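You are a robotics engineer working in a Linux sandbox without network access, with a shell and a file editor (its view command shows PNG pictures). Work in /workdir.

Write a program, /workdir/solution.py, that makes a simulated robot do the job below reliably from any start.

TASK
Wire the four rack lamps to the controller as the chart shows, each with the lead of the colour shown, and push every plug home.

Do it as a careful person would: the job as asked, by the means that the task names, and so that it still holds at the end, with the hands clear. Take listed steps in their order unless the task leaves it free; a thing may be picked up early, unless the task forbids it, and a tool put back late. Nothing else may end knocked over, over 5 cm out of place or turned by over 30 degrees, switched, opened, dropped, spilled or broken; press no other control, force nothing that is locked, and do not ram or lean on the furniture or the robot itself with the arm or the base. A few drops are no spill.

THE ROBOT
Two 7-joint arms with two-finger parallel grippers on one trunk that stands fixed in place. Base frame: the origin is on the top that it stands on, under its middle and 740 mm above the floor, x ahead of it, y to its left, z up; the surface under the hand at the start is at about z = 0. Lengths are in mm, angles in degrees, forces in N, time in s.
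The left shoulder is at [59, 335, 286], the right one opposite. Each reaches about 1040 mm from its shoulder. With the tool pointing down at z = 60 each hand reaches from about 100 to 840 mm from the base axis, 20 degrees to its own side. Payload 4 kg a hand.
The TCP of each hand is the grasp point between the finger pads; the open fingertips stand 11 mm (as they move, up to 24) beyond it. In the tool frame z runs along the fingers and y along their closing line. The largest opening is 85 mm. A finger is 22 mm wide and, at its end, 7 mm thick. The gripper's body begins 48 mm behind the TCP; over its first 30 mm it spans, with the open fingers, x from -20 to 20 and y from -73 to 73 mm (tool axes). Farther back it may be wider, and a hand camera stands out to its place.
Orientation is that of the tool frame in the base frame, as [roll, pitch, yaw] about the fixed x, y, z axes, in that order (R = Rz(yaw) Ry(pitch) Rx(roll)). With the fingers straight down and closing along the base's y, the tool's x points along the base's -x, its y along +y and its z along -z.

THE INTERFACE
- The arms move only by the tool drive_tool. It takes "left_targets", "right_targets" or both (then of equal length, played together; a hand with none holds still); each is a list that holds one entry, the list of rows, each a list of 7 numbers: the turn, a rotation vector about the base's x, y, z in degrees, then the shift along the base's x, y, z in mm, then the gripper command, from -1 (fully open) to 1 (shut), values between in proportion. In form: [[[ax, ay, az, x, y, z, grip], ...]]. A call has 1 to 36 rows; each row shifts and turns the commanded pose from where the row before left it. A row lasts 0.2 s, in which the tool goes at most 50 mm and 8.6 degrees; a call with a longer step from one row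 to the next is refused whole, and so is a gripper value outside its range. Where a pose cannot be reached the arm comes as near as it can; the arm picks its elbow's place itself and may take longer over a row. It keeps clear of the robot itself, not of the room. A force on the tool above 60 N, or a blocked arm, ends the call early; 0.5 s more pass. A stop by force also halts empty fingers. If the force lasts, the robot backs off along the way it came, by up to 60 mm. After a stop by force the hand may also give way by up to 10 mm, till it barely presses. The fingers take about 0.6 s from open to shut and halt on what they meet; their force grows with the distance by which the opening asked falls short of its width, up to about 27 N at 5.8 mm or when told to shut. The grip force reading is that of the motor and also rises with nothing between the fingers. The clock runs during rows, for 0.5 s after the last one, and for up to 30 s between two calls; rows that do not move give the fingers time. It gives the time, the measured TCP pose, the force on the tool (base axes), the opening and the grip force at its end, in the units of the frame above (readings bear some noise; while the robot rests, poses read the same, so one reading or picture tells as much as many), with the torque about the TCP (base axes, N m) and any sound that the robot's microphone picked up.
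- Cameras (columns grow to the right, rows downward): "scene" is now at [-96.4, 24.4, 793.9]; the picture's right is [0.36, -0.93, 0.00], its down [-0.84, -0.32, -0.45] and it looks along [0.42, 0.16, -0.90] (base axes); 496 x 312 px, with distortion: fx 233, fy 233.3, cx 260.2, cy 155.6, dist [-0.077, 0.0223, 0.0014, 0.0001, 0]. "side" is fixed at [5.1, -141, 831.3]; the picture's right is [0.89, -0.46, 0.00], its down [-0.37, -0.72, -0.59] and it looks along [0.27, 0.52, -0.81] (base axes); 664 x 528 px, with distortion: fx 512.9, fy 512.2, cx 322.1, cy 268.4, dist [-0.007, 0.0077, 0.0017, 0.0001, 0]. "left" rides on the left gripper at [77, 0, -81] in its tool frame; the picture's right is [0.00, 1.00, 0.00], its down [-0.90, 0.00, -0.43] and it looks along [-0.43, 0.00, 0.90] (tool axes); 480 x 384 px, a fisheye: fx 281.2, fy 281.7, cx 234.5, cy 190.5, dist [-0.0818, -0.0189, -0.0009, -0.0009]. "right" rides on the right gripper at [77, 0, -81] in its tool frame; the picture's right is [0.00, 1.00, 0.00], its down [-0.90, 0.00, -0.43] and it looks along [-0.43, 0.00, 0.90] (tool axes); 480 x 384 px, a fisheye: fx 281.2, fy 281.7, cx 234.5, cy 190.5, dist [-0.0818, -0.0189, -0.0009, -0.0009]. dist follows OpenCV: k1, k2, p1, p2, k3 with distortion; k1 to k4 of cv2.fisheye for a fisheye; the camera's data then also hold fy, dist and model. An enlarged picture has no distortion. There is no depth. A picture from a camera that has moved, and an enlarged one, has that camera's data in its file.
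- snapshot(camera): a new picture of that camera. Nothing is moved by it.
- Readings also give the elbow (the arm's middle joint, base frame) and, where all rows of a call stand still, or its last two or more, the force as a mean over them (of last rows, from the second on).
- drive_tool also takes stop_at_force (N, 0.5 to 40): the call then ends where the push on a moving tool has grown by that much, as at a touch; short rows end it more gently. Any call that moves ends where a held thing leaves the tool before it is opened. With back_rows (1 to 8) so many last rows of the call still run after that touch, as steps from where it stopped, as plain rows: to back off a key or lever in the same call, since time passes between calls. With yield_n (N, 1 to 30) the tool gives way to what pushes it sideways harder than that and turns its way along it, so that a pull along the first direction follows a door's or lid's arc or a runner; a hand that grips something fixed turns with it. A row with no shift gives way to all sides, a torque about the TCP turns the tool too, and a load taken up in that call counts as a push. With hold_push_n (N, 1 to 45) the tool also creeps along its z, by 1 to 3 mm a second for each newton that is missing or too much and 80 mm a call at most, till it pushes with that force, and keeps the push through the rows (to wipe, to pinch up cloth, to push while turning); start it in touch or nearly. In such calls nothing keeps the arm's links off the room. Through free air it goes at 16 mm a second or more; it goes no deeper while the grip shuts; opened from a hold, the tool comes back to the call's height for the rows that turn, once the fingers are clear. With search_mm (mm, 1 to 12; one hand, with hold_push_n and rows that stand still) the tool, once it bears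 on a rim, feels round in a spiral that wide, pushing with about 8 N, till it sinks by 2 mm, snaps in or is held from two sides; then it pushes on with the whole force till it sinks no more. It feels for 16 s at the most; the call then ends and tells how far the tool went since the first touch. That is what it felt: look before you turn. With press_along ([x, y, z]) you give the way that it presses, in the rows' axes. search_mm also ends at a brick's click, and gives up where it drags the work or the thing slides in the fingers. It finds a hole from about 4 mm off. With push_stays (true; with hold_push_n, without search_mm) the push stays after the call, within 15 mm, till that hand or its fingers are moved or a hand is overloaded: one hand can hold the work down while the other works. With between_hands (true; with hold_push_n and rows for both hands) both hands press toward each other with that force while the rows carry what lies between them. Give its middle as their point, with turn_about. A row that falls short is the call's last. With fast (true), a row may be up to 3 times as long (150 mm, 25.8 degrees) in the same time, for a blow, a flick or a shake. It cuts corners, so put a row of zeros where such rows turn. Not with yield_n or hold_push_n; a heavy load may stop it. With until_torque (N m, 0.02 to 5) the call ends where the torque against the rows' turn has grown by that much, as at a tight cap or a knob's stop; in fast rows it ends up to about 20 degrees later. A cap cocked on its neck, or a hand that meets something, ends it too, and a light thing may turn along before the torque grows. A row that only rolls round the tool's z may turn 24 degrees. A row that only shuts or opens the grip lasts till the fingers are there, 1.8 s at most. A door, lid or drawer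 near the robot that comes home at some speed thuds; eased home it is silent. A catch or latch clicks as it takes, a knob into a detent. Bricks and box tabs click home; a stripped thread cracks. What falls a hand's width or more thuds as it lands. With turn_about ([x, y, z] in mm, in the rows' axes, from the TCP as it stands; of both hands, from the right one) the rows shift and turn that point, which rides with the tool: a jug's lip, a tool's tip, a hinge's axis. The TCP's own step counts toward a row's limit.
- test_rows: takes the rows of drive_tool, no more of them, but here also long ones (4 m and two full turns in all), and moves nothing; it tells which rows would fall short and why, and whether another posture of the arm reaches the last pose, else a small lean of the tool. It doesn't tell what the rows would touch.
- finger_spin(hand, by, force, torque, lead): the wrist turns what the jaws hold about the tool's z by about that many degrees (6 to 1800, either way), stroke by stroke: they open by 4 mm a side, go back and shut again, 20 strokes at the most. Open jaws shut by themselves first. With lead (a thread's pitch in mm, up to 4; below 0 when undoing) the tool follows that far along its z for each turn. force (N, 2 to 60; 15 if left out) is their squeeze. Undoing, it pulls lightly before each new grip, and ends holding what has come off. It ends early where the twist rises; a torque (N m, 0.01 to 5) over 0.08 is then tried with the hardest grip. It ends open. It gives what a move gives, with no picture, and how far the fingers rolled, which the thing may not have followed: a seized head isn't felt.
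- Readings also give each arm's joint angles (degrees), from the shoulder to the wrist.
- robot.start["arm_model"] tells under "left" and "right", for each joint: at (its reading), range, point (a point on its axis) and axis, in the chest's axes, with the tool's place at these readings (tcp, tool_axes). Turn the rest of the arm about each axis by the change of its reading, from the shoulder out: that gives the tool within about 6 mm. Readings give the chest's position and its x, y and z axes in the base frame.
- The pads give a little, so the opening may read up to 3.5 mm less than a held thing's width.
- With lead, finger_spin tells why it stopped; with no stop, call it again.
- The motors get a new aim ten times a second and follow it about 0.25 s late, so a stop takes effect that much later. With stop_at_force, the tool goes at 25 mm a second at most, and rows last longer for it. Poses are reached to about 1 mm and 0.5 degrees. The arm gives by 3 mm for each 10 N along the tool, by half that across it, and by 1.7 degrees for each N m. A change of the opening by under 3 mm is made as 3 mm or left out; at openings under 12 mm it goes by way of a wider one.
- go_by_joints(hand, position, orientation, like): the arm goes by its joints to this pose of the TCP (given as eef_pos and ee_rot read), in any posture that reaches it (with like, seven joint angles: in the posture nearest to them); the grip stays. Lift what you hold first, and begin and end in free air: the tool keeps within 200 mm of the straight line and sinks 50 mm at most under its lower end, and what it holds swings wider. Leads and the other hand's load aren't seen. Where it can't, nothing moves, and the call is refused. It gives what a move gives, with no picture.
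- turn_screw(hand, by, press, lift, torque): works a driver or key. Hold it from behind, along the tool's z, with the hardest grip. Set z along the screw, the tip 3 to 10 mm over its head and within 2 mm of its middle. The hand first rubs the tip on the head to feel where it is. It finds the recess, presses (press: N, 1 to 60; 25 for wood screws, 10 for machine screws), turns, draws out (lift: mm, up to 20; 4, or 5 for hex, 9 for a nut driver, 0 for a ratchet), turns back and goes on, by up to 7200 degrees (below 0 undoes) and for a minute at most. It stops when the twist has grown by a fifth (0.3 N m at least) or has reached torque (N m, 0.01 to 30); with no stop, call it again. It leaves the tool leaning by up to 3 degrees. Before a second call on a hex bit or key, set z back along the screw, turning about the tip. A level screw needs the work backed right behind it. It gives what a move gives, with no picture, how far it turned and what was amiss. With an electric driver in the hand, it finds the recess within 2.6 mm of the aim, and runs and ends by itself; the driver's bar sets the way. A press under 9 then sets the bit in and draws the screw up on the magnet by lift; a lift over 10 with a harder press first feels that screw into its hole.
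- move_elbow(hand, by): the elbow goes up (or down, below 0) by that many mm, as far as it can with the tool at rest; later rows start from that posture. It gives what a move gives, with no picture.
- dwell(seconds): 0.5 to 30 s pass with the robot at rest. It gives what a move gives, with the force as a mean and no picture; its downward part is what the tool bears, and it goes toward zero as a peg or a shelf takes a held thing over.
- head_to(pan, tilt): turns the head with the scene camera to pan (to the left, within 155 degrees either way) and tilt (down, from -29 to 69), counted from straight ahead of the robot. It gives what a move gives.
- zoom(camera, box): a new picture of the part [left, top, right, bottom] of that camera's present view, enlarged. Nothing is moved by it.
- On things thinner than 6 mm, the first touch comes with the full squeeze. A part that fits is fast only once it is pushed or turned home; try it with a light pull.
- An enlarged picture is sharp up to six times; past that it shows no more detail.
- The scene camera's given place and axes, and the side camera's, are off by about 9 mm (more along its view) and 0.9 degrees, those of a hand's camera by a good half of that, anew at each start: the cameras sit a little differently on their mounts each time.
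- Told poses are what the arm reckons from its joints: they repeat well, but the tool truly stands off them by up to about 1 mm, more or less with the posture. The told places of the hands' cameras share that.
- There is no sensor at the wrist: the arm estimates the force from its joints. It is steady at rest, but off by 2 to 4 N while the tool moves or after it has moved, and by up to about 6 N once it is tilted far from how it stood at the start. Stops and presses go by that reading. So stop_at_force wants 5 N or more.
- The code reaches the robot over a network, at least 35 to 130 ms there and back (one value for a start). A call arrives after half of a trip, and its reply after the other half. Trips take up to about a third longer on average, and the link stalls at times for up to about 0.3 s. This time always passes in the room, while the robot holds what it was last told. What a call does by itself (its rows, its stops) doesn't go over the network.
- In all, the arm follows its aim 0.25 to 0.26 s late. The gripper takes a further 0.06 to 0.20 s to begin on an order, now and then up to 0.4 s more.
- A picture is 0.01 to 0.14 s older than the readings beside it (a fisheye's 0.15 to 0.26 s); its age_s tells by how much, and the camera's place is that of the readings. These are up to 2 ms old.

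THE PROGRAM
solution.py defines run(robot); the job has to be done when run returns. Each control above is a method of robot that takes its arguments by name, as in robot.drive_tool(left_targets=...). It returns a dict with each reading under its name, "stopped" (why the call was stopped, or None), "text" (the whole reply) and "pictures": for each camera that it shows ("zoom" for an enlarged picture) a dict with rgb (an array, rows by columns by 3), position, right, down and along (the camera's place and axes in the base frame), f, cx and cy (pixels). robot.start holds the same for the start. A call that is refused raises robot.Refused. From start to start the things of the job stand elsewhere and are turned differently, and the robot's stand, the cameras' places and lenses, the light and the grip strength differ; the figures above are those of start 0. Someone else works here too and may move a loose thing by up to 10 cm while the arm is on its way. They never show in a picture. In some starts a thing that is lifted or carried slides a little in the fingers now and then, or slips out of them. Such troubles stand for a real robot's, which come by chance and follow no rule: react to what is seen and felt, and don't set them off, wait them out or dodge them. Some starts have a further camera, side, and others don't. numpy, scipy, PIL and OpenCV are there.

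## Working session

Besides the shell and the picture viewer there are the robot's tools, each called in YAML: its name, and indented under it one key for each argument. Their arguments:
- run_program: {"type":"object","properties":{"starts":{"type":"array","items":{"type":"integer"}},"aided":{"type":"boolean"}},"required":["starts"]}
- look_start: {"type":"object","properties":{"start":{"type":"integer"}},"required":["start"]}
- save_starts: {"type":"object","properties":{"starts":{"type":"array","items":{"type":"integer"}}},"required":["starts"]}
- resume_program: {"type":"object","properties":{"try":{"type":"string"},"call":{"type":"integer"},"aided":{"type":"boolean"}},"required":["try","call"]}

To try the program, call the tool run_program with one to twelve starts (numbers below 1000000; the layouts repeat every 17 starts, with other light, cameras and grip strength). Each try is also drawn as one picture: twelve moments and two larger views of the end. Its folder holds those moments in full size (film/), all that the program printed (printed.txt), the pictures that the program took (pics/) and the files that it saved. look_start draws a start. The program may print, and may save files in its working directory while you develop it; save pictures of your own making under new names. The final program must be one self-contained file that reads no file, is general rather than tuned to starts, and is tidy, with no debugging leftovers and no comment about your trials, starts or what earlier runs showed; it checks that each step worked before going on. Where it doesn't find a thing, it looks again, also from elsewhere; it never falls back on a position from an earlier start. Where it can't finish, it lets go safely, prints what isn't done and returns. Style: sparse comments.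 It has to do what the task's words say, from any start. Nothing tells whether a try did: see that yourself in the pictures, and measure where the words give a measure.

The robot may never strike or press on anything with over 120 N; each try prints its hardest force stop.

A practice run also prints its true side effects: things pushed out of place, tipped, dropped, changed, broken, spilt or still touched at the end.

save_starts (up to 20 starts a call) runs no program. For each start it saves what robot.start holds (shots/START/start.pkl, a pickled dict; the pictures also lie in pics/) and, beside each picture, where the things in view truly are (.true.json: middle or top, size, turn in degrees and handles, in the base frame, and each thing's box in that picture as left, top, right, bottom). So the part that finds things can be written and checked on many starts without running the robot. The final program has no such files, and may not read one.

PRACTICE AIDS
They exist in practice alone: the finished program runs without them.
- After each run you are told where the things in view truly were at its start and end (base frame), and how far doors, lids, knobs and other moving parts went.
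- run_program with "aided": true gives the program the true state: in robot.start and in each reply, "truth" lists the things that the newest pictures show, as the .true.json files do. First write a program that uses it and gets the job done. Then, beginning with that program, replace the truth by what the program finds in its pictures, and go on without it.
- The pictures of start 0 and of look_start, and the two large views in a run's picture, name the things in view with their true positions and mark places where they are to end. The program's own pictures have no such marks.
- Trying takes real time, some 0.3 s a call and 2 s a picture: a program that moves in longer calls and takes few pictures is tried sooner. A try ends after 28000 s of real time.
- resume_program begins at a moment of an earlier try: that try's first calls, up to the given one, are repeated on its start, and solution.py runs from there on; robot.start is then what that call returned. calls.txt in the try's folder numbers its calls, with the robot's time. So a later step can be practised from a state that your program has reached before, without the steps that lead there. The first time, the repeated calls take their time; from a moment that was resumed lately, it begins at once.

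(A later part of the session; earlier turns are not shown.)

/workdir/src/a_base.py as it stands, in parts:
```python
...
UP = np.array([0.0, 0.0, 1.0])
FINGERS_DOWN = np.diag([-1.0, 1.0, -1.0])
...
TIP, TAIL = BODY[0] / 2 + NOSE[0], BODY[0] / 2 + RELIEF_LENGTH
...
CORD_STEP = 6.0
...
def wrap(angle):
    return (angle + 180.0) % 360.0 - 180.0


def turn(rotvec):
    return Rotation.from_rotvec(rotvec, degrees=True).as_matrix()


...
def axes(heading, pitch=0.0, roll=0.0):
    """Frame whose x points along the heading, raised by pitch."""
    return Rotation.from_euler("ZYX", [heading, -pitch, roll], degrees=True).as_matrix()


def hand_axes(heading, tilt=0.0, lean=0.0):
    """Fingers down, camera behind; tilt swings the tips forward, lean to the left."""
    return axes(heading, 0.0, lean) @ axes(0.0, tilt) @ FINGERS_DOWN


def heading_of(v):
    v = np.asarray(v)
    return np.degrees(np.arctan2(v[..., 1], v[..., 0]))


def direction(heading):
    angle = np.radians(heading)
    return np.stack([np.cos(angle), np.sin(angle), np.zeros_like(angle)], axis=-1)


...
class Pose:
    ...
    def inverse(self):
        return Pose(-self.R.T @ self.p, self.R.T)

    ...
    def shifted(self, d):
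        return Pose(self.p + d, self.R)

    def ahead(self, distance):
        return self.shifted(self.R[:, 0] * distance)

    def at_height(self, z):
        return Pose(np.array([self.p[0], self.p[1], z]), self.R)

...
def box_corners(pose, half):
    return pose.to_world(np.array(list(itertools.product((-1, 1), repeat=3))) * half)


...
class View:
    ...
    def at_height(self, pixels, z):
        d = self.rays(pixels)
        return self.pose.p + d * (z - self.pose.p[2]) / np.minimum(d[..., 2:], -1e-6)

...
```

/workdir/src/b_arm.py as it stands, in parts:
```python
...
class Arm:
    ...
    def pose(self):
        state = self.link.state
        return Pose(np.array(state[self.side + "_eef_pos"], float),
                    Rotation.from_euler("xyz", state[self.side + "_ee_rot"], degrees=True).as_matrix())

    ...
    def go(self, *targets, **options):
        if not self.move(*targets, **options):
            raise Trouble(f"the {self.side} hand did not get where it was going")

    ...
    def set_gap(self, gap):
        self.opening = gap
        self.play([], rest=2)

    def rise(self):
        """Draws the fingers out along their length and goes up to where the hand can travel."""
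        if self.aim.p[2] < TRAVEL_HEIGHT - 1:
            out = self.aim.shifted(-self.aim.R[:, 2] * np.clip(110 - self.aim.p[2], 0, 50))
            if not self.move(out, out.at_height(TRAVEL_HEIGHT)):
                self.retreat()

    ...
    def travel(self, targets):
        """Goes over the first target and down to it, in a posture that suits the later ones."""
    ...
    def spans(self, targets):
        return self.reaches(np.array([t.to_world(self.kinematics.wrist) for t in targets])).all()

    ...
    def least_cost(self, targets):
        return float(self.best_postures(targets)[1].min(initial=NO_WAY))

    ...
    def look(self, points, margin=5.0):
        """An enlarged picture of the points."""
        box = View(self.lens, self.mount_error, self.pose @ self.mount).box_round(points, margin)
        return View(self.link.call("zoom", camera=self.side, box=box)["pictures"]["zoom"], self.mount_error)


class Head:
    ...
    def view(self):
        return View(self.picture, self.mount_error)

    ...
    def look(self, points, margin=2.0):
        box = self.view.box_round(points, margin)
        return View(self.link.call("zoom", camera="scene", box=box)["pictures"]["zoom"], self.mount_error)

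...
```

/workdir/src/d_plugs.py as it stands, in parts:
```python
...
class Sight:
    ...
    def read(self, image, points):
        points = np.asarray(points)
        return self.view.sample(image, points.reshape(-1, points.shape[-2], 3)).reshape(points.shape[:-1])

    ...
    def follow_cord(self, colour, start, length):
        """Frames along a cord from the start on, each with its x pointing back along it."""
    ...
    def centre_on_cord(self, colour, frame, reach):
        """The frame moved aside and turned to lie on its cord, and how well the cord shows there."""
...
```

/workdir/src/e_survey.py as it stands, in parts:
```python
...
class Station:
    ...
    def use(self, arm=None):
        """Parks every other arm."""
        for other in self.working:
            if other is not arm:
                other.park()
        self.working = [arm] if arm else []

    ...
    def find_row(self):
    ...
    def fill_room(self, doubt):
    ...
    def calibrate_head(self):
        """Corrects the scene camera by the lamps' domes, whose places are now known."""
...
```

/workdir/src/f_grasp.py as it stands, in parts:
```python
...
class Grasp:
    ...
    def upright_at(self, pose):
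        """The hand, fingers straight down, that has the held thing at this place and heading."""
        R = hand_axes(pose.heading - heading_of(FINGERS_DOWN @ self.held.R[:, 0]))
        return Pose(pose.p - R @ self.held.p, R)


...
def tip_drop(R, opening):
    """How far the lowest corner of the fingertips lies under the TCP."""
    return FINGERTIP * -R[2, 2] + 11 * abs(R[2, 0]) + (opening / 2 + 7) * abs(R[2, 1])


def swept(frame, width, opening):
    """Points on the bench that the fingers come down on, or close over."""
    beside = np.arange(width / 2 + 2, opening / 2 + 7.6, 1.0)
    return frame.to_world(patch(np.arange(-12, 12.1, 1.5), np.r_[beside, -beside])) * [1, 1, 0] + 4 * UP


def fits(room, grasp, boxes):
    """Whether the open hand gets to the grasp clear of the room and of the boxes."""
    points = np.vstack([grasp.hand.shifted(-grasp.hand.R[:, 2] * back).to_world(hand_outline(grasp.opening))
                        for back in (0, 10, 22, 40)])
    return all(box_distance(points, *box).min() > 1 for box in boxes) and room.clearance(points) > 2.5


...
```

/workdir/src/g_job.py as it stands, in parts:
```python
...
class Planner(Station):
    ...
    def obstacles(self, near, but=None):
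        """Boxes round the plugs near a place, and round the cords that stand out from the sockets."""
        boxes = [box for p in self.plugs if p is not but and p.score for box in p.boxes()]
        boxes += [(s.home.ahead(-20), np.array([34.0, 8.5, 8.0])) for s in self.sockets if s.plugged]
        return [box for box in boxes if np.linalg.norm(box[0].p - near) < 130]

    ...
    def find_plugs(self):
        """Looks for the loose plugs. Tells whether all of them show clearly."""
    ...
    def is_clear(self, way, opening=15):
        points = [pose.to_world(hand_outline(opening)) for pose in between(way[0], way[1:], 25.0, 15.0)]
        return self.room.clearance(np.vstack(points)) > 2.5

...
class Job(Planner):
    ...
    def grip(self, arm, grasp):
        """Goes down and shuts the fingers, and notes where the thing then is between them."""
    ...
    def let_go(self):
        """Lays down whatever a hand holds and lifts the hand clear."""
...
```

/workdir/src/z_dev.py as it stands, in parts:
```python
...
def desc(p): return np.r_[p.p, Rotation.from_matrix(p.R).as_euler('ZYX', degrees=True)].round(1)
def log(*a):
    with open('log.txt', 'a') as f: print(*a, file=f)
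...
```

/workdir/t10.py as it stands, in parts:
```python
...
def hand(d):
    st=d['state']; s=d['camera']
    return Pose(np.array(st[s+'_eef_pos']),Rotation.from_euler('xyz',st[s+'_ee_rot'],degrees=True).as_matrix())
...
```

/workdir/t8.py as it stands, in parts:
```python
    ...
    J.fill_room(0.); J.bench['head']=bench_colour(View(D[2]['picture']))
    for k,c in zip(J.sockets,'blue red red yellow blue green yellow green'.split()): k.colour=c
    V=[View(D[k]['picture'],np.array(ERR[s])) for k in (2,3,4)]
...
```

```bash
cd /workdir && cat src/g_job.py src/z_dev.py; cat build.sh lg.sh rp.py
```

```text
# ---------------------------------------------------------------- the bench

@dataclass
class Plan:
    """An arm takes a plug or its cord through the goals: into a socket, or to a better place."""
    cost: float
    arm: Arm
    grasp: Grasp
    goals: list
    socket: Socket = None


class Planner(Station):
    """Finds the loose plugs and decides what to do with them."""

    def __init__(self, robot):
        super().__init__(robot)
        self.plugs, self.sights = [], []
        self.tried, self.ghosts = [], []
        self.setbacks = collections.Counter()

    def open_sockets(self, colour):
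        return sorted((s for s in self.sockets if s.colour == colour and not s.plugged), key=lambda s: not s.framed)

    def sight(self, arm, points):
        if arm.side not in self.bench:
            self.bench[arm.side] = bench_colour(next(View(picture) for a, picture, _, _ in self.sightings if a is arm))
        return Sight(arm.look(points), self.bench[arm.side])

    def add_sight(self, sight):
        for socket in self.sockets:
            if socket.plugged:
                sight.hide(socket.colour, socket.home)
        self.sights.append(sight)

    def best_sight(self, points):
        return next((s for s in self.sights[::-1] if s.view.sees(points).all()), self.sights[0])

    def obstacles(self, near, but=None):
        """Boxes round the plugs near a place, and round the cords that stand out from the sockets."""
        boxes = [box for p in self.plugs if p is not but and p.score for box in p.boxes()]
        boxes += [(s.home.ahead(-20), np.array([34.0, 8.5, 8.0])) for s in self.sockets if s.plugged]
        return [box for box in boxes if np.linalg.norm(box[0].p - near) < 130]

    # ---- finding

    def find_plugs(self):
        """Looks for the loose plugs. Tells whether all of them show clearly."""
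        room = self.room
        self.sights, self.plugs = [], []
        view = self.head.top_view((room.front - 400, room.middle - 480), (room.front + 60, room.middle + 480))
        self.add_sight(Sight(view, self.bench["head"]))
        for colour in filter(self.open_sockets, COLOURS):
            found = [p for p in self.sights[0].plugs(colour) if room.clearance(p.pose.p[None]) > 0
                     and (p.score > 0.75 or all(np.linalg.norm(p.pose.p - ghost) > 12 for ghost in self.ghosts))]
            self.plugs += found[:len(self.open_sockets(colour))]
        log("PLUGS", [(p.colour[0], *desc(p.pose)[[0, 1, 3]].round().astype(int).tolist(), round(p.score, 2)) for p in self.plugs])  #D
        return sum(p.score > 0.7 for p in self.plugs) == sum(not s.plugged for s in self.sockets)

    def hidden_plug(self, colour):
        """The place where a lead's cord leads out of sight, after a look with the head turned."""
        self.head.turn_to(0.7 * heading_of([450, self.room.middle]) + (-1) ** self.setbacks[colour] * 20, 66)
        self.find_plugs()
        self.face_bench()
        ends = [p for p in self.plugs if p.colour == colour]
        if not ends:
            taken = [s.home.p for s in self.sockets if s.colour == colour and s.plugged]
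            ends = [Plug(colour, end.ahead(TAIL), 0.0) for end in self.sights[0].cord_ends(colour, self.setbacks[colour])]
            ends.sort(key=lambda end: -sum(np.linalg.norm(end.pose.p - place) for place in taken))
        if not ends:
            raise Trouble(f"the {colour} lead is not to be seen")
        return ends[0]

    def look_closer(self, arm, plug, grasp):
        """Looks at what is to be gripped with the hand's camera, and corrects the poses of the plugs there."""
        sight = self.sight(arm, box_corners(Pose((grasp.hand @ grasp.held).p, arm.aim.R), [55, 55, 0]))
        self.add_sight(sight)
        for other in sorted({plug, *self.plugs}, key=lambda p: p is not plug):
            if sight.view.sees(box_corners(other.pose, [TAIL, 10, 0])).all():
                pose = sight.locate(other, 9, 24) or other is plug and sight.locate(other, 22, 180)
                if pose and (other is plug or np.linalg.norm(pose.p - plug.pose.p) > 11):
                    other.pose, other.score = pose, 1.0
                elif other is plug and plug.score:
                    self.ghosts.append(plug.pose.p)
                    plug.score = 0.0
        self.plugs = [p for p in self.plugs if p is plug or np.linalg.norm(p.pose.p - plug.pose.p) > 11]

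    # ---- choosing

    def next_lead(self):
        """A lead that is begun comes first; then one that lies on top, can be gripped, and lies far back."""
        finished = [colour for colour in COLOURS if not self.open_sockets(colour)]

        def urgency(colour):
            plugs = [p for p in self.plugs if p.colour == colour]
            return (self.setbacks[colour] // 4, len(self.open_sockets(colour)), self.sights[0].pieces(colour, finished) > 1,
                    not any(self.side_grasps(p, True, 1) for p in plugs), -max((p.pose.p[0] for p in plugs), default=0))

        return min(filter(self.open_sockets, COLOURS), key=urgency)

    def side_grasps(self, plug, pluggable_only, count):
        sight = self.best_sight(box_corners(plug.pose, [TAIL, 20, 0]))
        grasps = body_grasps(self.room, plug, sight, self.obstacles(plug.pose.p, plug), pluggable_only)
        return list(itertools.islice(grasps, count if plug.score else 0))

    def cord_grasps(self, plug):
        start = Pose(plug.pose.ahead(-TAIL).p, axes(plug.pose.heading))
        frames = self.best_sight(box_corners(start.ahead(-10), [14, 10, 0])).follow_cord(plug.colour, start, 19)
        frames += self.sights[0].follow_cord(plug.colour, frames[-1], 320)[1:]
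        grasps = []
        for k, frame in list(enumerate(frames))[2::2]:
            sight = self.best_sight(box_corners(frame, [16, 20, 0]))
            frame, seen = sight.centre_on_cord(plug.colour, frame, 3.0 if sight is self.sights[0] else 8.0)
            if seen > 0.45:
                grasps += pinches(self.room, sight, frame, TAIL + k * CORD_STEP, self.obstacles(frame.p))
        return grasps

    def doubt(self, grasp):
        """The cost of a grasp, raised where a like one has been tried already."""
        distances = np.linalg.norm(np.reshape(self.tried, (-1, 3)) - (grasp.hand @ grasp.held).p, axis=1)
        return grasp.cost + 6 * np.exp(-(distances / 18) ** 2).sum()

    def way_in(self, socket):
        return [socket.plug_at(-35).at_height(CARRY_HEIGHT), socket.plug_at(-14), socket.home]

    def carry_way(self, grasp, goals):
        """The hand's way from a grasp: out, up, across to the held thing's first goal, and through the others."""
        out = grasp.hand.shifted(-grasp.hand.R[:, 2] * 18)
        thing = out @ grasp.held
        lifted = Pose(np.array([min(thing.p[0], self.room.front - 62), thing.p[1], goals[0].p[2]]), thing.R)
        return [out, grasp.upright_at(lifted), grasp.upright_at(goals[0])] + [g @ grasp.held.inverse() for g in goals[1:]]

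    def is_clear(self, way, opening=15):
        points = [pose.to_world(hand_outline(opening)) for pose in between(way[0], way[1:], 25.0, 15.0)]
        return self.room.clearance(np.vstack(points)) > 2.5

    def can_go_on(self, arm, way):
        """The cost of the way from where the arm now hovers, if it is near."""
        near = arm.is_at(way[0], 70, 45) and self.is_clear([arm.aim, way[0]], arm.opening)
        return arm.way_cost(way) if near else NO_WAY

    def choose(self, options, limit):
        """The option that costs least, with the arm's strain counted in."""
        best, tests = None, 0
        for plan in sorted(options, key=lambda option: option.cost):
            if plan.cost > limit - 1 or tests > 40:
                break
            way = plan.grasp.approach + self.carry_way(plan.grasp, plan.goals)
            if plan.arm.spans(way) and self.is_clear(way[3:]):
                tests += 1
                strain = self.can_go_on(plan.arm, way)
                if strain > 8:
                    strain = min(strain, plan.arm.least_cost(way) + 2)
                if plan.cost + strain < limit:
                    plan.cost = limit = plan.cost + strain
                    best = plan
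        return best

    def effort(self, arm, grasp):
        """The cost of a grasp for an arm; one that hovers there already is preferred."""
        if arm.is_at(grasp.approach[0], 16, 16):
            return self.doubt(grasp)
        return self.doubt(grasp) + (1.5 if arm in self.working else 2.5)

    def plan_plugging(self, plugs):
        grasps = [(plug, grasp) for plug in plugs for grasp in self.side_grasps(plug, True, 20)]
        for socket in self.open_sockets(plugs[0].colour):
            options = [Plan(self.effort(arm, grasp) + (self.room.front - plug.pose.p[0]) / 40 * (len(plugs) > 1),
                            arm, grasp, self.way_in(socket), socket) for plug, grasp in grasps for arm in self.arms]
            plan = self.choose(options, 34)
            if plan:
                return next(plug for plug, grasp in grasps if grasp is plan.grasp), plan
        return None

    def plan_moving(self, plugs):
        options = []
        for plug, arm in itertools.product(plugs, self.arms):
            if arm is self.arms[0]:
                grasps = self.side_grasps(plug, False, 40) + self.cord_grasps(plug)
            within = sorted((g for g in grasps if arm.spans(g.approach)), key=lambda g: self.effort(arm, g))
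            options += [(plug, Plan(self.effort(arm, grasp) + cost, arm, grasp, goals))
                        for grasp in within[:24] for cost, goals in self.destinations(arm, plug, grasp)]
        plan = self.choose([plan for _, plan in options], 90)
        return next((option for option in options if option[1] is plan), None)

    def destinations(self, arm, plug, grasp, count=2):
        """Goals that leave the plug in the open and within reach of a hand that can plug it in, with their costs."""
        room, start, top = self.room, grasp.hand @ grasp.held, self.sights[0]
        places = patch(np.arange(150, room.front - 94, 16.0), room.middle + np.arange(-330, 331, 16.0), BODY[2] / 2)
        if grasp.behind > STIFF_LENGTH:
            headings = heading_of(plug.pose.p - places)
        else:
            headings = np.repeat(start.heading + np.arange(-80, 81, 40), len(places))
            places = np.tile(places, (5, 1))
        ways, distance = direction(headings), np.linalg.norm(places - plug.pose.p, axis=1)
        ends = places - ways * grasp.behind
        crowding = top.read(top.crowding(plug.colour), places[:, None] + ways[:, None] * np.array([[-25], [0], [20]]))
        cost = distance / 70 + 45 * crowding.mean(axis=1) + np.abs(wrap(headings - start.heading)) / 35
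        for other in self.plugs:
            if other is not plug and other.colour == plug.colour:
                cost += 6 * np.exp(-(np.linalg.norm(places - other.pose.p, axis=1) / 80) ** 2)
        for spot in self.tried:
            cost += 3 * np.exp(-(np.linalg.norm(places - spot, axis=1) / 40) ** 2)
        wrists = places - 55 * ways + 325 * UP
        good = (distance > 55) & (ends[:, 0] > 120) & (ends[:, 0] < room.front - 70) & arm.reaches(ends + 335 * UP)
        good &= np.any([a.reaches(wrists) & a.reaches(places + 335 * UP) for a in self.plugging_arms(plug.colour)], axis=0)
        for socket in self.sockets:
            if socket.colour == plug.colour and socket.plugged:
                good &= np.linalg.norm(ends - socket.home.p, axis=1) < 450 - grasp.behind
        found = []
        while good.any() and len(found) < count:
            k = np.argmin(np.where(good, cost, np.inf))
            good &= np.linalg.norm(places - places[k], axis=1) > 70
            end = Pose(ends[k], axes(headings[k])).at_height(min(start.p[2], BODY[2] / 2) + 2)
            found.append((cost[k], [end.at_height(28 if grasp.behind > STIFF_LENGTH else 60), end]))
        return found

    def plugging_arms(self, colour):
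        held = plug_in_hand(-5, 6, 20).inverse()
        return [arm for arm in self.arms if any(arm.spans([s.home @ held]) for s in self.open_sockets(colour))] or self.arms

    def plan(self, plugs):
        """Which of a lead's plugs to take, and how: into a socket if that can be done, else into the open."""
        choice = self.plan_plugging(plugs) or self.plan_moving(plugs)
        if not choice:
            raise Trouble(f"the {plugs[0].colour} lead cannot be taken anywhere")
        log("PLAN", choice[0].colour, choice[1].socket or "move", choice[1].arm.side, "cost %.1f %.1f" % (choice[1].cost, choice[1].grasp.cost), "behind", choice[1].grasp.behind, "held", choice[1].grasp.held.p.round(), "open", choice[1].grasp.opening, desc(choice[1].grasp.hand).round(), "" if choice[1].socket else desc(choice[1].goals[-1].ahead(choice[1].grasp.behind))[[0, 1, 3]].round())  #D
        return choice


# ---------------------------------------------------------------- the job

class Job(Planner):
    def wire(self):
        for _ in range(60):
            try:
                if all(s.plugged for s in self.sockets):
                    self.check_all()
                    if all(s.plugged for s in self.sockets):
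                        return
                self.work_on_next_lead()
            except Trouble as trouble:
                print(f"Trying again: {trouble}.")
                self.let_go()

    def work_on_next_lead(self):
        clear = self.find_plugs()
        colour = self.next_lead()
        plugs = [p for p in self.plugs if p.colour == colour]
        choice = clear and self.plan_plugging(plugs)
        if not choice and self.working:
            self.use()
            self.find_plugs()
            colour = self.next_lead()
            plugs = [p for p in self.plugs if p.colour == colour]
        self.setbacks[colour] += 1
        log("LEAD", colour, self.setbacks[colour])  #D
        plug, plan = self.approach(*(choice or self.plan(plugs or [self.hidden_plug(colour)])))
        self.tried.append((plan.grasp.hand @ plan.grasp.held).p)
        self.grip(plan.arm, plan.grasp)
        way = self.carry_way(plan.grasp, plan.goals)
        self.carry(plan.arm, way[:-1])
        if not plan.socket:
            return self.lay_down(plan.arm, way[-1])
        try:
            self.plug_in(plan.arm, plan.socket, plan.grasp.held)
        except Trouble:
            self.set_aside(plan.arm, plug, plan.grasp)
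            raise
        self.setbacks[colour], self.tried = 0, []
        self.check(plan.arm, plan.socket)
        plan.arm.rise()

    # ---- taking and moving

    def approach(self, plug, plan):
        """Hovers over the grasp and plans anew from a close look, till the plan holds."""
        for _ in range(5):
            arm, way = plan.arm, plan.grasp.approach + self.carry_way(plan.grasp, plan.goals)
            self.use(arm)
            arm.opening = plan.grasp.opening
            if self.can_go_on(arm, way) < 12:
                arm.go(way[0], rest=2)
            else:
                arm.travel(way)
            was_seen = plug.score
            self.look_closer(arm, plug, plan.grasp)
            if was_seen and not plug.score and self.setbacks[plug.colour] % 3:
                raise Trouble(f"the {plug.colour} plug is not where it was")
            plug, plan = self.plan([plug])
            way = plan.grasp.approach + self.carry_way(plan.grasp, plan.goals)
            if plan.arm is arm and arm.is_at(way[0], 16, 16) and self.can_go_on(arm, way) < 30:
                return plug, plan
        self.tried.append((plan.grasp.hand @ plan.grasp.held).p)
        raise Trouble(f"no grasp of the {plug.colour} lead stands up to a close look")

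    def grip(self, arm, grasp):
        """Goes down and shuts the fingers, and notes where the thing then is between them."""
        thing = grasp.hand @ grasp.held
        arm.opening = grasp.opening
        arm.settle(grasp.approach[1])
        if not arm.move(grasp.hand, step=4, stop_at_force=9):
            arm.move(arm.aim.shifted(-arm.aim.R[:, 2] * 1.5))
        if arm.pose.to_local(thing.p)[2] > DEEPEST + 1:
            raise Trouble("the fingers met something on their way down")
        arm.set_gap(0)
        log("  grip gap", arm.gap, self.link.state[arm.side + "_finger_force"], (arm.pose.to_local(thing.p) - grasp.held.p).round(1))  #D
        if not max(grasp.width - 4, 0.7) < arm.gap < grasp.width + 2.3:
            arm.set_gap(max(grasp.opening, arm.gap + 4))
            raise Trouble("the fingers did not close on what they should")
        grasp.held = Pose(arm.pose.to_local(thing.p) * [1, 0, 1], grasp.held.R)

    def carry(self, arm, targets):
        """Moves what the hand holds, and stops if the lead pulls back."""
        poses = between(arm.aim, targets, 8.0, 7.0)
        for _ in range(3):
            done = arm.play(poses, stop_at_force=10)
            if arm.gap < 0.7:
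                raise Trouble("the lead slipped out of the fingers")
            if done:
                return
            reached = int(np.argmin([np.linalg.norm(pose.p - arm.aim.p) for pose in poses]))
            if reached < 3:
                break
            poses = poses[reached:]
        raise Trouble("the lead caught on something")

    def lay_down(self, arm, target):
        arm.move(target, step=5.0, stop_at_force=8)
        arm.set_gap(max(arm.gap + 11, 20))
        arm.rise()

    def set_aside(self, arm, plug, grasp):
        """Lays down a plug that did not go in, where it can be gripped afresh."""
        if arm.opening == 0 and arm.move(arm.aim.shifted(-35 * self.boxes[2].pose.R[:, 0]), step=5.0, stop_at_force=25):
            grasp.hand = arm.aim
            plug.pose = arm.aim @ grasp.held
            for _, goals in self.destinations(arm, plug, grasp, 4):
                way = self.carry_way(grasp, [goals[0].at_height(CARRY_HEIGHT), goals[1]])
                if arm.way_cost(way) < NO_WAY / 2:
                    self.carry(arm, way[:-1])
                    return self.lay_down(arm, way[-1])

    def let_go(self):
        """Lays down whatever a hand holds and lifts the hand clear."""
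        for arm in self.working:
            with contextlib.suppress(Trouble):
                if arm.opening == 0 and arm.gap > 0.7:
                    place = np.array([min(arm.aim.p[0], self.room.front - 90), arm.aim.p[1], arm.aim.p[2]])
                    if arm.move(Pose(place, arm.aim.R), stop_at_force=10):
                        arm.move(arm.aim.at_height(tip_drop(arm.aim.R, 26) + 4), stop_at_force=8)
                if arm.opening == 0:
                    arm.set_gap(26)
                arm.rise()

    # ---- plugging in

    def plug_in(self, arm, socket, gripped):
        for aside in (0, 2, -2):
            held, mouth = self.line_up(arm, socket, gripped)
            if self.push_home(arm, mouth.shifted(aside * UP), held):
                arm.set_gap(31)
                socket.plugged = True
                return arm.go(arm.aim.shifted(-arm.aim.R[:, 2] * 40), rest=2)
        raise Trouble(f"the {socket.colour} plug does not go into {socket}")

    def line_up(self, arm, socket, gripped):
        """Brings the held plug before the socket and looks. Gives its pose in the hand and the mouth's pose."""
        arm.go(socket.plug_at(-11) @ gripped.inverse(), step=4.0, rest=2)
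        expected = arm.pose @ gripped
        sight = self.sight(arm, np.vstack([box_corners(expected, [36, 14, 10]), box_corners(socket.pose, [0, 16, 14])]))
        pose, support = fit_plug(sight.view, sight.shares[socket.colour], expected, [2, 0.8, 1.3, 0.05, 3, 0.3], gripped=True)
        slide = expected.inverse() @ pose
        log("  held", desc(slide), round(support, 2), "gap", arm.gap)  #D
        mouth, pixel = socket.pose, sight_socket(sight.view, socket.pose, socket.framed, (3, 3))
        if pixel is not None:
            ray = sight.view.rays(pixel)
            mouth = Pose(sight.view.pose.p + ray * ((mouth.p - sight.view.pose.p) @ ray), mouth.R)
        log("  mouth", pixel is not None, (mouth.p - socket.pose.p).round(2))  #D
        held = gripped @ slide
        home = mouth.ahead(NOSE[0] - TIP) @ held.inverse()
        if (support < 0.55 or np.linalg.norm(slide.p) > 5 or abs(slide.pitch) > 10
                or self.room.clearance(home.to_world(hand_outline(15))) < 0.5):
            raise Trouble(f"the {socket.colour} plug has slid in the fingers")
        return held, mouth

    def push_home(self, arm, mouth, held):
        """Works the plug in with a gentle wiggle, giving way to side forces. Tells whether it went home."""
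        def hand_at(depth, aside=(0, 0), rock=(0, 0)):
            return (mouth @ Pose(np.r_[depth - 3, aside], axes(*rock))).ahead(3 - TIP) @ held.inverse()

        arm.settle(hand_at(-3))
        rest, heard = arm.force, len(self.link.heard)
        asked, aside, stalls, depth, snapped = 3.0, np.zeros(2), 0, -3.0, False
        circle = np.array([(1, 0), (0, 1), (-1, 0), (0, -1), (0, 0)])
        while stalls < 6 and asked < 38 and not snapped:
            shake = 1.5 + 0.4 * stalls if depth < 4 else 0.7
            rock = np.array([1.5 + 0.3 * stalls, 3.0 + 1.2 * stalls]) * (depth > 4)
            arm.play([hand_at(asked, aside + shake * c, rock * c) for c in circle for _ in range(1 + (stalls > 0))])
            if arm.gap < 0.7:
                raise Trouble("the plug slipped out of the fingers")
            force = (arm.force - rest) @ mouth.R
            depth = mouth.to_local((arm.pose @ held).ahead(TIP).p)[0]
            snapped = any("snap" in sound for sound in self.link.heard[heard:])
            wanted = 8 if depth < 2.5 else 19 + 1.5 * stalls
            stalls += -force[0] > wanted - 3
            asked += np.clip((wanted + force[0]) / 1.4, -4, 4)
            aside = np.clip(aside + 0.3 * force[1:], -5, 5)
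            log("    push", round(depth, 1), force.round(0), stalls, snapped)  #D
        arm.move(hand_at(depth + 2, aside / 2), step=4.0)
        return snapped or depth > NOSE[0] - 0.5

    def check(self, arm, socket):
        """Looks whether a socket's plug sits right against the face, and plugs it in afresh if it does not."""
        for again in (True, True, False):
            sight = self.sight(arm, box_corners(socket.home, [36, 20, 15]))
            fits_found = [fit_plug(sight.view, sight.shares[socket.colour], socket.home, [8, 0.7, 0.3, 1, 1.2, 2], socket.plug_at(depth))
                          for depth in (NOSE[0], 8.0, 3.0)]
            pose, support = max(fits_found, key=lambda fit: fit[1])
            short = -socket.home.to_local(pose.p)[0]
            log("  check", socket, desc(socket.home.inverse() @ pose), round(support, 2))  #D
            socket.plugged = support > 0.35 and short < 1.6
            if socket.plugged or support <= 0.35 or not again:
                return
            held = plug_in_hand(-7, 8, 20)
            grasp = Grasp(socket.home.ahead(-short) @ held.inverse(), held, BODY[1], 31, 0.0)
            self.grip(arm, grasp)
            self.plug_in(arm, socket, grasp.held)

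    def check_all(self):
        """Looks at every plug once more, as later work may have pulled at it."""
        held = plug_in_hand(-7, 8, 60)
        for socket in sorted(self.sockets, key=lambda s: s.pose.p[1]):
            way = [socket.home @ held.inverse(), socket.plug_at(-11) @ plug_in_hand(-7, 8, 20).inverse()]
            arm = min(self.arms, key=lambda a: a.least_cost(way) + (0 if a in self.working else 5))
            self.use(arm)
            arm.opening = 31
            arm.travel(way)
            self.check(arm, socket)

    def finish(self):
        self.let_go()
        with contextlib.suppress(Trouble):
            self.use()
        for socket in self.sockets:
            if not socket.plugged:
                print(f"Not done: no {socket.colour or 'matching'} plug is home in {socket}.")


def run(robot):
    job = Job(robot)
    try:
        job.survey()
        log("SURVEY", [(s.colour[0], *s.pose.p.round(1).tolist()) for s in job.sockets], [a.mount_error.round(1) for a in job.arms])  #D
        job.wire()
    except Trouble as trouble:
        print(f"The job is not done: {trouble}.")
    job.finish()

# ---- DEV
import pickle as _pk, time as _tm, os as _os
np.set_printoptions(precision=2, suppress=True, linewidth=250)
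def desc(p): return np.r_[p.p, Rotation.from_matrix(p.R).as_euler('ZYX', degrees=True)].round(1)
def log(*a):
    with open('log.txt', 'a') as f: print(*a, file=f)
_print = print
def print(*a, **k):
    if 'file' not in k: return log('>>>', *a)
    _print(*a, **k)
_call = Link.call
_LOG = []
def _dev_call(self, name, **a):
    t = _tm.time()
    try:
        r = _call(self, name, **a)
    except Exception as e:
        log('      REFUSED', name, str(e)[:200]); raise
    n = len(_LOG) + 1
    _LOG.append(name)
    if name in ('drive_tool', 'go_by_joints'):
        h = a.get('hand') or ('left' if 'left_targets' in a else 'right')
        extra = [l[:130] for l in r['text'].split('\n') if not l.startswith(('left_', 'right_', 'chest', 'head', 'clock')) and 'allow a turn' not in l and 'stops so far' not in l]
        log('      #%d %s %s t=%.0f' % (n, name[:2], h[0], r['clock']), r[h + '_eef_pos'], [round(v) for v in r[h + '_ee_rot']], 'F', r[h + '_force'], 'g', r[h + '_finger_gap'], 'q', [round(v) for v in r[h + '_joint angles']], ('!! ' + str(extra)) if extra else '')
    elif r.get('pictures'):
        for c, p in r['pictures'].items():
            with open('p%03d.pkl' % n, 'wb') as f:
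                q = dict(p); q['rgb'] = cv2.imencode('.png', p['rgb'][..., ::-1])[1]
                J = _JOB[0]
                err = {'scene': J.head.mount_error, **{x.side: x.mount_error for x in J.arms}}[a.get('camera', 'scene')]
                _pk.dump(dict(picture=q, camera=a.get('camera'), truth=r.get('truth'), err=err, bench=J.bench, state={k: v for k, v in self.state.items() if k not in ('pictures', 'text', 'truth')}), f)
        log('      #%d %s %s' % (n, name, a.get('camera')), p['rgb'].shape[:2], round(p['f']))
    return r
Link.call = _dev_call
_JOB = []
_init = Job.__init__
def _dev_init(self, robot):
    _JOB.append(self); _init(self, robot)
Job.__init__ = _dev_init
#!/bin/bash
cd /workdir
python3 - "$1" <<'PY'
import glob,sys
parts=[open(f).read().rstrip('\n') for f in sorted(glob.glob('src/[a-w]_*.py'))]
s='\n\n\n'.join(parts)+'\n'
if sys.argv[1]=='final':
    s=''.join(l for l in s.splitlines(True) if not l.rstrip().endswith('#D'))
else:
    s+=open('src/z_dev.py').read()
    if sys.argv[1]: s+=open(sys.argv[1]).read()
open('solution.py','w').write(s); compile(s,'solution.py','exec'); print(len(s.splitlines()),'lines')
PY
#!/bin/bash
# lg.sh run  -> high-level log
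sed -E "s/array//g; s/np.float64//g; s/ from the left//g; s/(, )?'stops so far[^']*'//; s/!! \[\]//; s/  +/ /g; s/the force on the tool changed by as much as was asked.*/SOFTSTOP/; s/ q \[[^]]*\]//" runs/$1/log.txt | grep -v -E "^ #[0-9]+ (dr|go|zoom|snap|head)[^!]*$" | grep -v -E "^ (push|mouth|locate)" | cut -c1-${2:-220}
"""offline Job at the k-th top view of a run"""
import lib,re,time
from lib import *
lib.log=lambda *a: print(*a) if VERB[0] else None; lib.desc=desc
VERB=[True]
from tr import start
import t13
def job(run,k,close=0):
    s=int(run.split('start')[1])%17; L=open(f'runs/{run}/log.txt').read().split('\n')
    T,yc=t13.tops(run); ns=T[k][0]; D=[load(f'runs/{run}/p{n:03d}.pkl') for n in ns]
    class R: Refused=Exception
    R.start=start(s); J=Job(R); J.find_row()
    sv=[l for l in L if l.startswith('SURVEY')][0]; S=re.findall(r"\('(\w)', ([\d.]+), (-?[\d.]+), ([\d.]+)\)",sv); P=np.array([x[1:] for x in S],float)
    for b,p in zip(J.boxes,(P[0],P[1],P[2:6].mean(0),P[6],P[7])): b.pose=Pose(p,np.eye(3))
    for so,x in zip(J.sockets,S): so.colour={c[0]:c for c in COLOURS}[x[0]]
    J.fill_room(0.); J.bench=dict(D[0]['bench']); J.link.state.update(D[0]['state']); J.working=[]
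    for a in J.arms: a.aim=a.pose
    after=[]; n=0
    for l in L:
        m=re.match(r'\s+#(\d+) (\w+) (\w+)',l)
        if m: n=int(m[1])
        if n<ns[0] and l.startswith('  check'):
            for so in J.sockets:
                if str(so) in l: so.plugged=float(l.split(']')[1].split()[0])>.35
        if m and n>ns[-1] and m[2]=='zoom' and m[3]!='scene': after.append((n,m[3]))
    it=itertools.cycle([View(d['picture'],d['err']) for d in D]); J.head.look=lambda *a: next(it)
    J.head.picture=D[0]['picture']; J.head.mount_error=D[0]['err']; J.find_plugs(); J.after=after; J.run=run
    return J
def closer(J,i=0):
    n,side=J.after[i]; d=load(f'runs/{J.run}/p{n:03d}.pkl'); J.link.state.update(d['state']); J.bench.update(d['bench'])
    arm=[a for a in J.arms if a.side==side][0]; arm.aim=arm.pose; J.working=[arm]; arm.look=lambda *a: View(d['picture'],d['err'])
    return arm
```

```bash
cd /workdir && cat t13.py t18.py dv.py lib.py tr.py; ls runs | tail -20; ls shots | head -30
```

```text
from lib import *
import re
def tops(run):
    out=[]; z=[]; lines=open(f'runs/{run}/log.txt').read().split('\n')
    for i,l in enumerate(lines):
        m=re.match(r'\s+#(\d+) zoom scene',l)
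        if m: z.append(int(m[1]))
        if l.startswith('PLUGS') and lines[i+1].startswith('LEAD'): out.append((z[-4:],lines[i+1][5:17],l))
    sv=[l for l in lines if l.startswith('SURVEY')][0]
    ys=[float(m) for m in re.findall(r"\('\w', [\d.]+, (-?[\d.]+)",sv)]
    return out,np.mean(ys[2:6])
def ortho(run,ns,yc,res=1.5):
    ds=[load(f'runs/{run}/p{n:03d}.pkl') for n in ns]; vs=[View(d['picture'],d['err']) for d in ds]
    x,y=np.meshgrid(np.arange(480,20,-res),np.arange(yc+480,yc-480,-res),indexing='ij')
    P=np.dstack([x,y,np.full(x.shape,4.)]); im=np.zeros(x.shape+(3,),np.uint8)
    for v in vs:
        m=v.sees(P,1); im[m]=v.sample(v.rgb,P)[m]
    return im
if __name__=='__main__':
    run=sys.argv[1]; T,yc=tops(run); ks=eval('list(%s)'%sys.argv[2]) if len(sys.argv)>2 else range(min(len(T),15))
    ims=[]; res=1.5 if len(ks)>3 else 1.0
    for k in ks:
        if k>=len(T): continue
        im=ortho(run,T[k][0],yc,res); cv2.putText(im,f'{k} #{T[k][0][0]} {T[k][1]}',(5,15),0,.55,(255,255,255),1); ims.append(im)
    print(len(T)); show(ims,1 if len(ims)<=3 else 2 if len(ims)<=8 else 3)
from rp import *
ims=[]
VERB[0]=False
for run,k in (('012_start0',0),('012_start4',0),('012_start8',0),('012_start12',0),('012_start8',2),('012_start0',7)):
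    J=job(run,k); top=J.sights[0]; im=top.view.rgb.copy()
    for p in J.plugs:
        fr=top.follow_cord(p.colour,Pose(p.pose.ahead(-TAIL).p,axes(p.pose.heading)),700)
        o=[q for q in J.plugs if q is not p and q.colour==p.colour]
        d=[np.linalg.norm(f.p[:2]-o[0].pose.ahead(-TAIL).p[:2]) for f in fr] if o else [0]
        P=np.array([f.p for f in fr]); sh=np.linalg.norm(P[14:]-P[:-14],axis=1)
        others=[c for c in COLOURS if c!=p.colour]
        print(run,k,p.colour,len(fr),'L',np.argmin(d)*6+2*TAIL,round(min(d)),'apex',(np.argmin(sh)+7)*6+TAIL,round(sh.min()), 'pieces',top.pieces(p.colour,[]),top.pieces(p.colour,others),[top.pieces(p.colour,[c]) for c in others])
        for f in fr[:48]: cv2.circle(im,tuple(top.view.project(f.p).round().astype(int)),1,(255,0,255),-1)
    ims.append(im)
show(ims,2)
import pickle,glob,cv2,numpy as np
np.set_printoptions(precision=2,suppress=True,linewidth=200)
def load(f):
    d=pickle.load(open(f,'rb')); d['picture']['rgb']=np.ascontiguousarray(cv2.imdecode(d['picture']['rgb'],1)[...,::-1]); d['file']=f; return d
def loadrun(r): return [load(f) for f in sorted(glob.glob(f'runs/{r}/p[0-9]*.pkl'))]
def show(ims,cols=3,size=None,out='v/m.png'):
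    from mont import mont
    mont([np.ascontiguousarray(i[...,::-1]) if i.ndim==3 else np.dstack([i]*3) for i in ims],out,cols,size)
import glob,sys
exec(''.join(open(f).read() for f in sorted(glob.glob('/workdir/src/[a-w]_*.py'))))
from dv import *
def draw(view,pose,col=(255,0,255),img=None,k=2):
    im=cv2.resize(view.rgb,None,fx=k,fy=k,interpolation=cv2.INTER_CUBIC) if img is None else img
    pts,_,_=outline(view,pose)
    for u in (view.project(pose.to_world(pts))+.5)*k-.5: cv2.circle(im,tuple(np.round(u*16).astype(int)),16,col,-1,cv2.LINE_AA,4)
    N=plug_parts()['nose']
    for u in (view.project(pose.to_world(N))+.5)*k-.5: cv2.circle(im,tuple(np.round(u*16).astype(int)),32,(0,255,255),-1,cv2.LINE_AA,4)
    return im
def desc(p): return np.r_[p.p,Rotation.from_matrix(p.R).as_euler('ZYX',degrees=True)].round(2)
import json,glob,pickle
def truth(i):
    out={}
    for f in glob.glob(f'shots/{i}/pics/*.true.json'):
        for t in json.load(open(f))['things']:
            out[(t['name'],tuple(t['centre']))]=t
    return list(out.values())
def start(i): return pickle.load(open(f'shots/{i}/start.pkl','rb'))
006_start7
007_start0
007_start12
007_start13
007_start3
007_start4
007_start8
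008_start12
008_start3
008_start4
008_start8
009_start12
009_start8
010_start12
010_start4
011_start8
012_start0
012_start12
012_start4
012_start8
0
1
10
11
12
13
14
15
16
2
3
4
5
6
7
8
9
```

View /workdir/v/m.png

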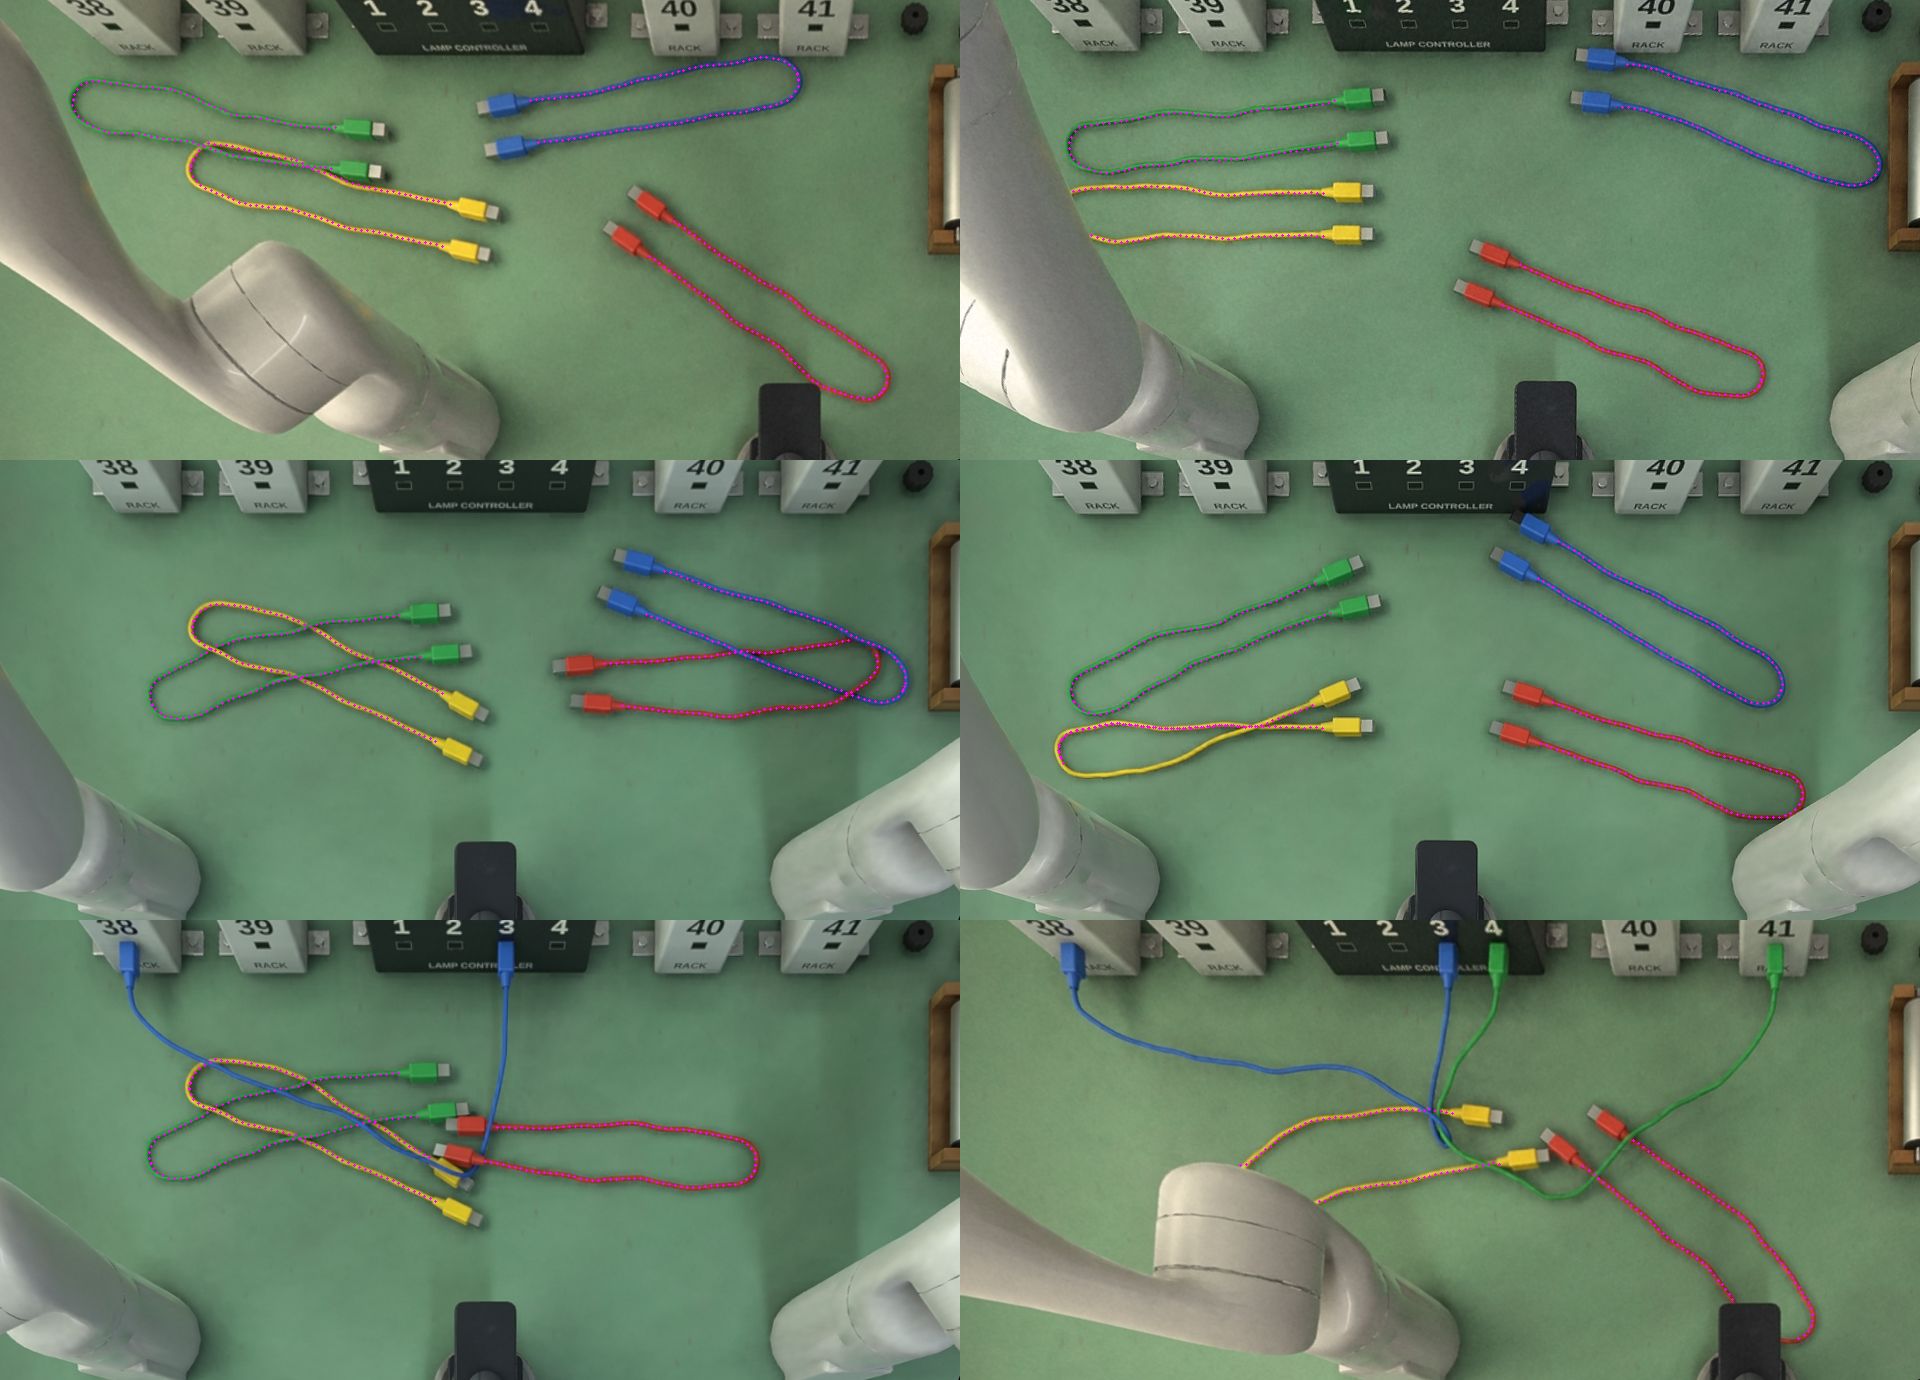

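```bash
cd /workdir && cat > x8.py <<'EOF'

def quick(robot):
    J=Job(robot); J.find_row()
    yc=min((5,55,105,305),key=lambda v:abs(v-J.room.middle))
    for b,dy in zip(J.boxes,(330,205,0,-205,-330)): b.pose=Pose(np.array([421.,yc+dy,45.]),np.eye(3))
    for s,c in zip(J.sockets,'blue red red yellow blue green yellow green'.split()): s.colour=c
    J.fill_room(0.); J.use(); J.calibrate_head()
    for a in J.arms: J.bench[a.side]=J.bench['head']
    return J

def save(name,rgb): cv2.imwrite(name+'.png',rgb[...,::-1])

def hoist(J,colour,alpha,lam,tag):
    J.use(); J.find_plugs(); top=J.sights[0]; save(tag+'_a',top.view.rgb)
    opts=[]
    for p in [p for p in J.plugs if p.colour==colour]:
        fr=top.follow_cord(colour,Pose(p.pose.ahead(-TAIL).p,axes(p.pose.heading)),330)
        for k,f in enumerate(fr):
            b=TAIL+k*CORD_STEP
            if b<255 or k%2: continue
            f,seen=top.centre_on_cord(colour,f,3.)
            if seen<.45: continue
            clutter=(top.read(top.leads,swept(f,6.5,20))>.3).mean()
            for back,tilt in itertools.product((0,180),(0,15,30)):
                R=hand_axes(f.heading+back,tilt); hand=Pose(f.p-R[:,2]*(tip_drop(R,6)-f.p[2])/-R[2,2],R)
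                g=Grasp(hand,hand.inverse()@f,4.5,20,abs(b-305)/15+tilt/10+100*clutter,b)
                if fits(J.room,g,J.obstacles(f.p)): opts.append((g,p))
    opts.sort(key=lambda o:o[0].cost); plans=[]
    for g,p in opts[:12]:
        f=g.hand@g.held; long=max(g.behind,610-g.behind); H=long+45
        for arm in J.arms:
            if not arm.spans(g.approach): continue
            for dx,dy,dh in itertools.product((0,-30,30),(0,-50,50),(0,-20,20,-40,40)):
                T=p.pose.p*[1,1,0]+[dx,dy,0]; T[0]=min(T[0],330); d=direction(p.pose.heading+dh); E=T-d*295
                if not 150<E[0]<340: continue
                hs=[p.pose.heading+dh+s*alpha+k for s in (1,-1) for k in (0,180)]
                h=min(hs,key=lambda h:abs(wrap(h-f.heading)))
                Rup=hand_axes(h-heading_of(FINGERS_DOWN@g.held.R[:,0])); Rl=turn(np.cross(d,UP)*lam)@Rup
                P0=g.hand.p.copy(); P0[0]=min(P0[0],330); P0[2]=H
                way=[g.hand.shifted(18*UP),g.hand.at_height(120),Pose(P0,g.upright_at(f).R),Pose(T+20*d+H*UP,Rl),Pose(T-70*d+(H-70)*UP,Rl),Pose(T-190*d+170*UP,Rl),Pose(E+(45 if lam==0 else 60)*UP,Rl)]
                if arm.spans(way) and J.is_clear(way): plans.append((g.cost+abs(dx)/30+abs(dy)/50+abs(dh)/20+abs(wrap(h-f.heading))/60,arm,g,way))
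    plans.sort(key=lambda o:o[0])
    for c,arm,g,way in plans[:40]:
        if arm.least_cost(g.approach+way)<25: break
    else: return log('NO PLAN',tag,len(opts),len(plans))
    log('HOIST',tag,arm.side,g.behind,[desc(w).round() for w in way])
    J.use(arm); arm.opening=20; arm.travel(g.approach+way); J.grip(arm,g)
    arm.go(*way[:3],step=20); arm.go(way[3],step=25,rest=5)
    save(tag+'_b',J.head.look(box_corners(Pose(way[3].p*[1,1,.5],np.eye(3)),[80,120,190])).rgb)
    arm.go(way[4],step=15,rest=1)
    save(tag+'_c',J.head.look(box_corners(Pose(way[3].p*[1,1,.2],np.eye(3)),[80,120,70])).rgb)
    arm.go(*way[5:],step=20,rest=1); log(' gap',arm.gap); arm.set_gap(24); arm.rise(); J.use(); J.find_plugs(); save(tag+'_d',J.sights[0].view.rgb)
    P=[p.pose.p for p in J.plugs if p.colour==colour]
    if P: save(tag+'_e',J.head.look(np.vstack([box_corners(Pose(p,np.eye(3)),[40,40,0]) for p in P])).rgb)

def run(robot):
    J=quick(robot)
    for k,(colour,alpha,lam) in enumerate((('blue',90,0),('green',30,0),('red',90,60),('yellow',90,0))):
        try: hoist(J,colour,alpha,lam,f'h{k}')
        except Trouble as t: log('TROUBLE',t); J.let_go()
EOF
./build.sh x8.py
```

```text
1831 lines
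```

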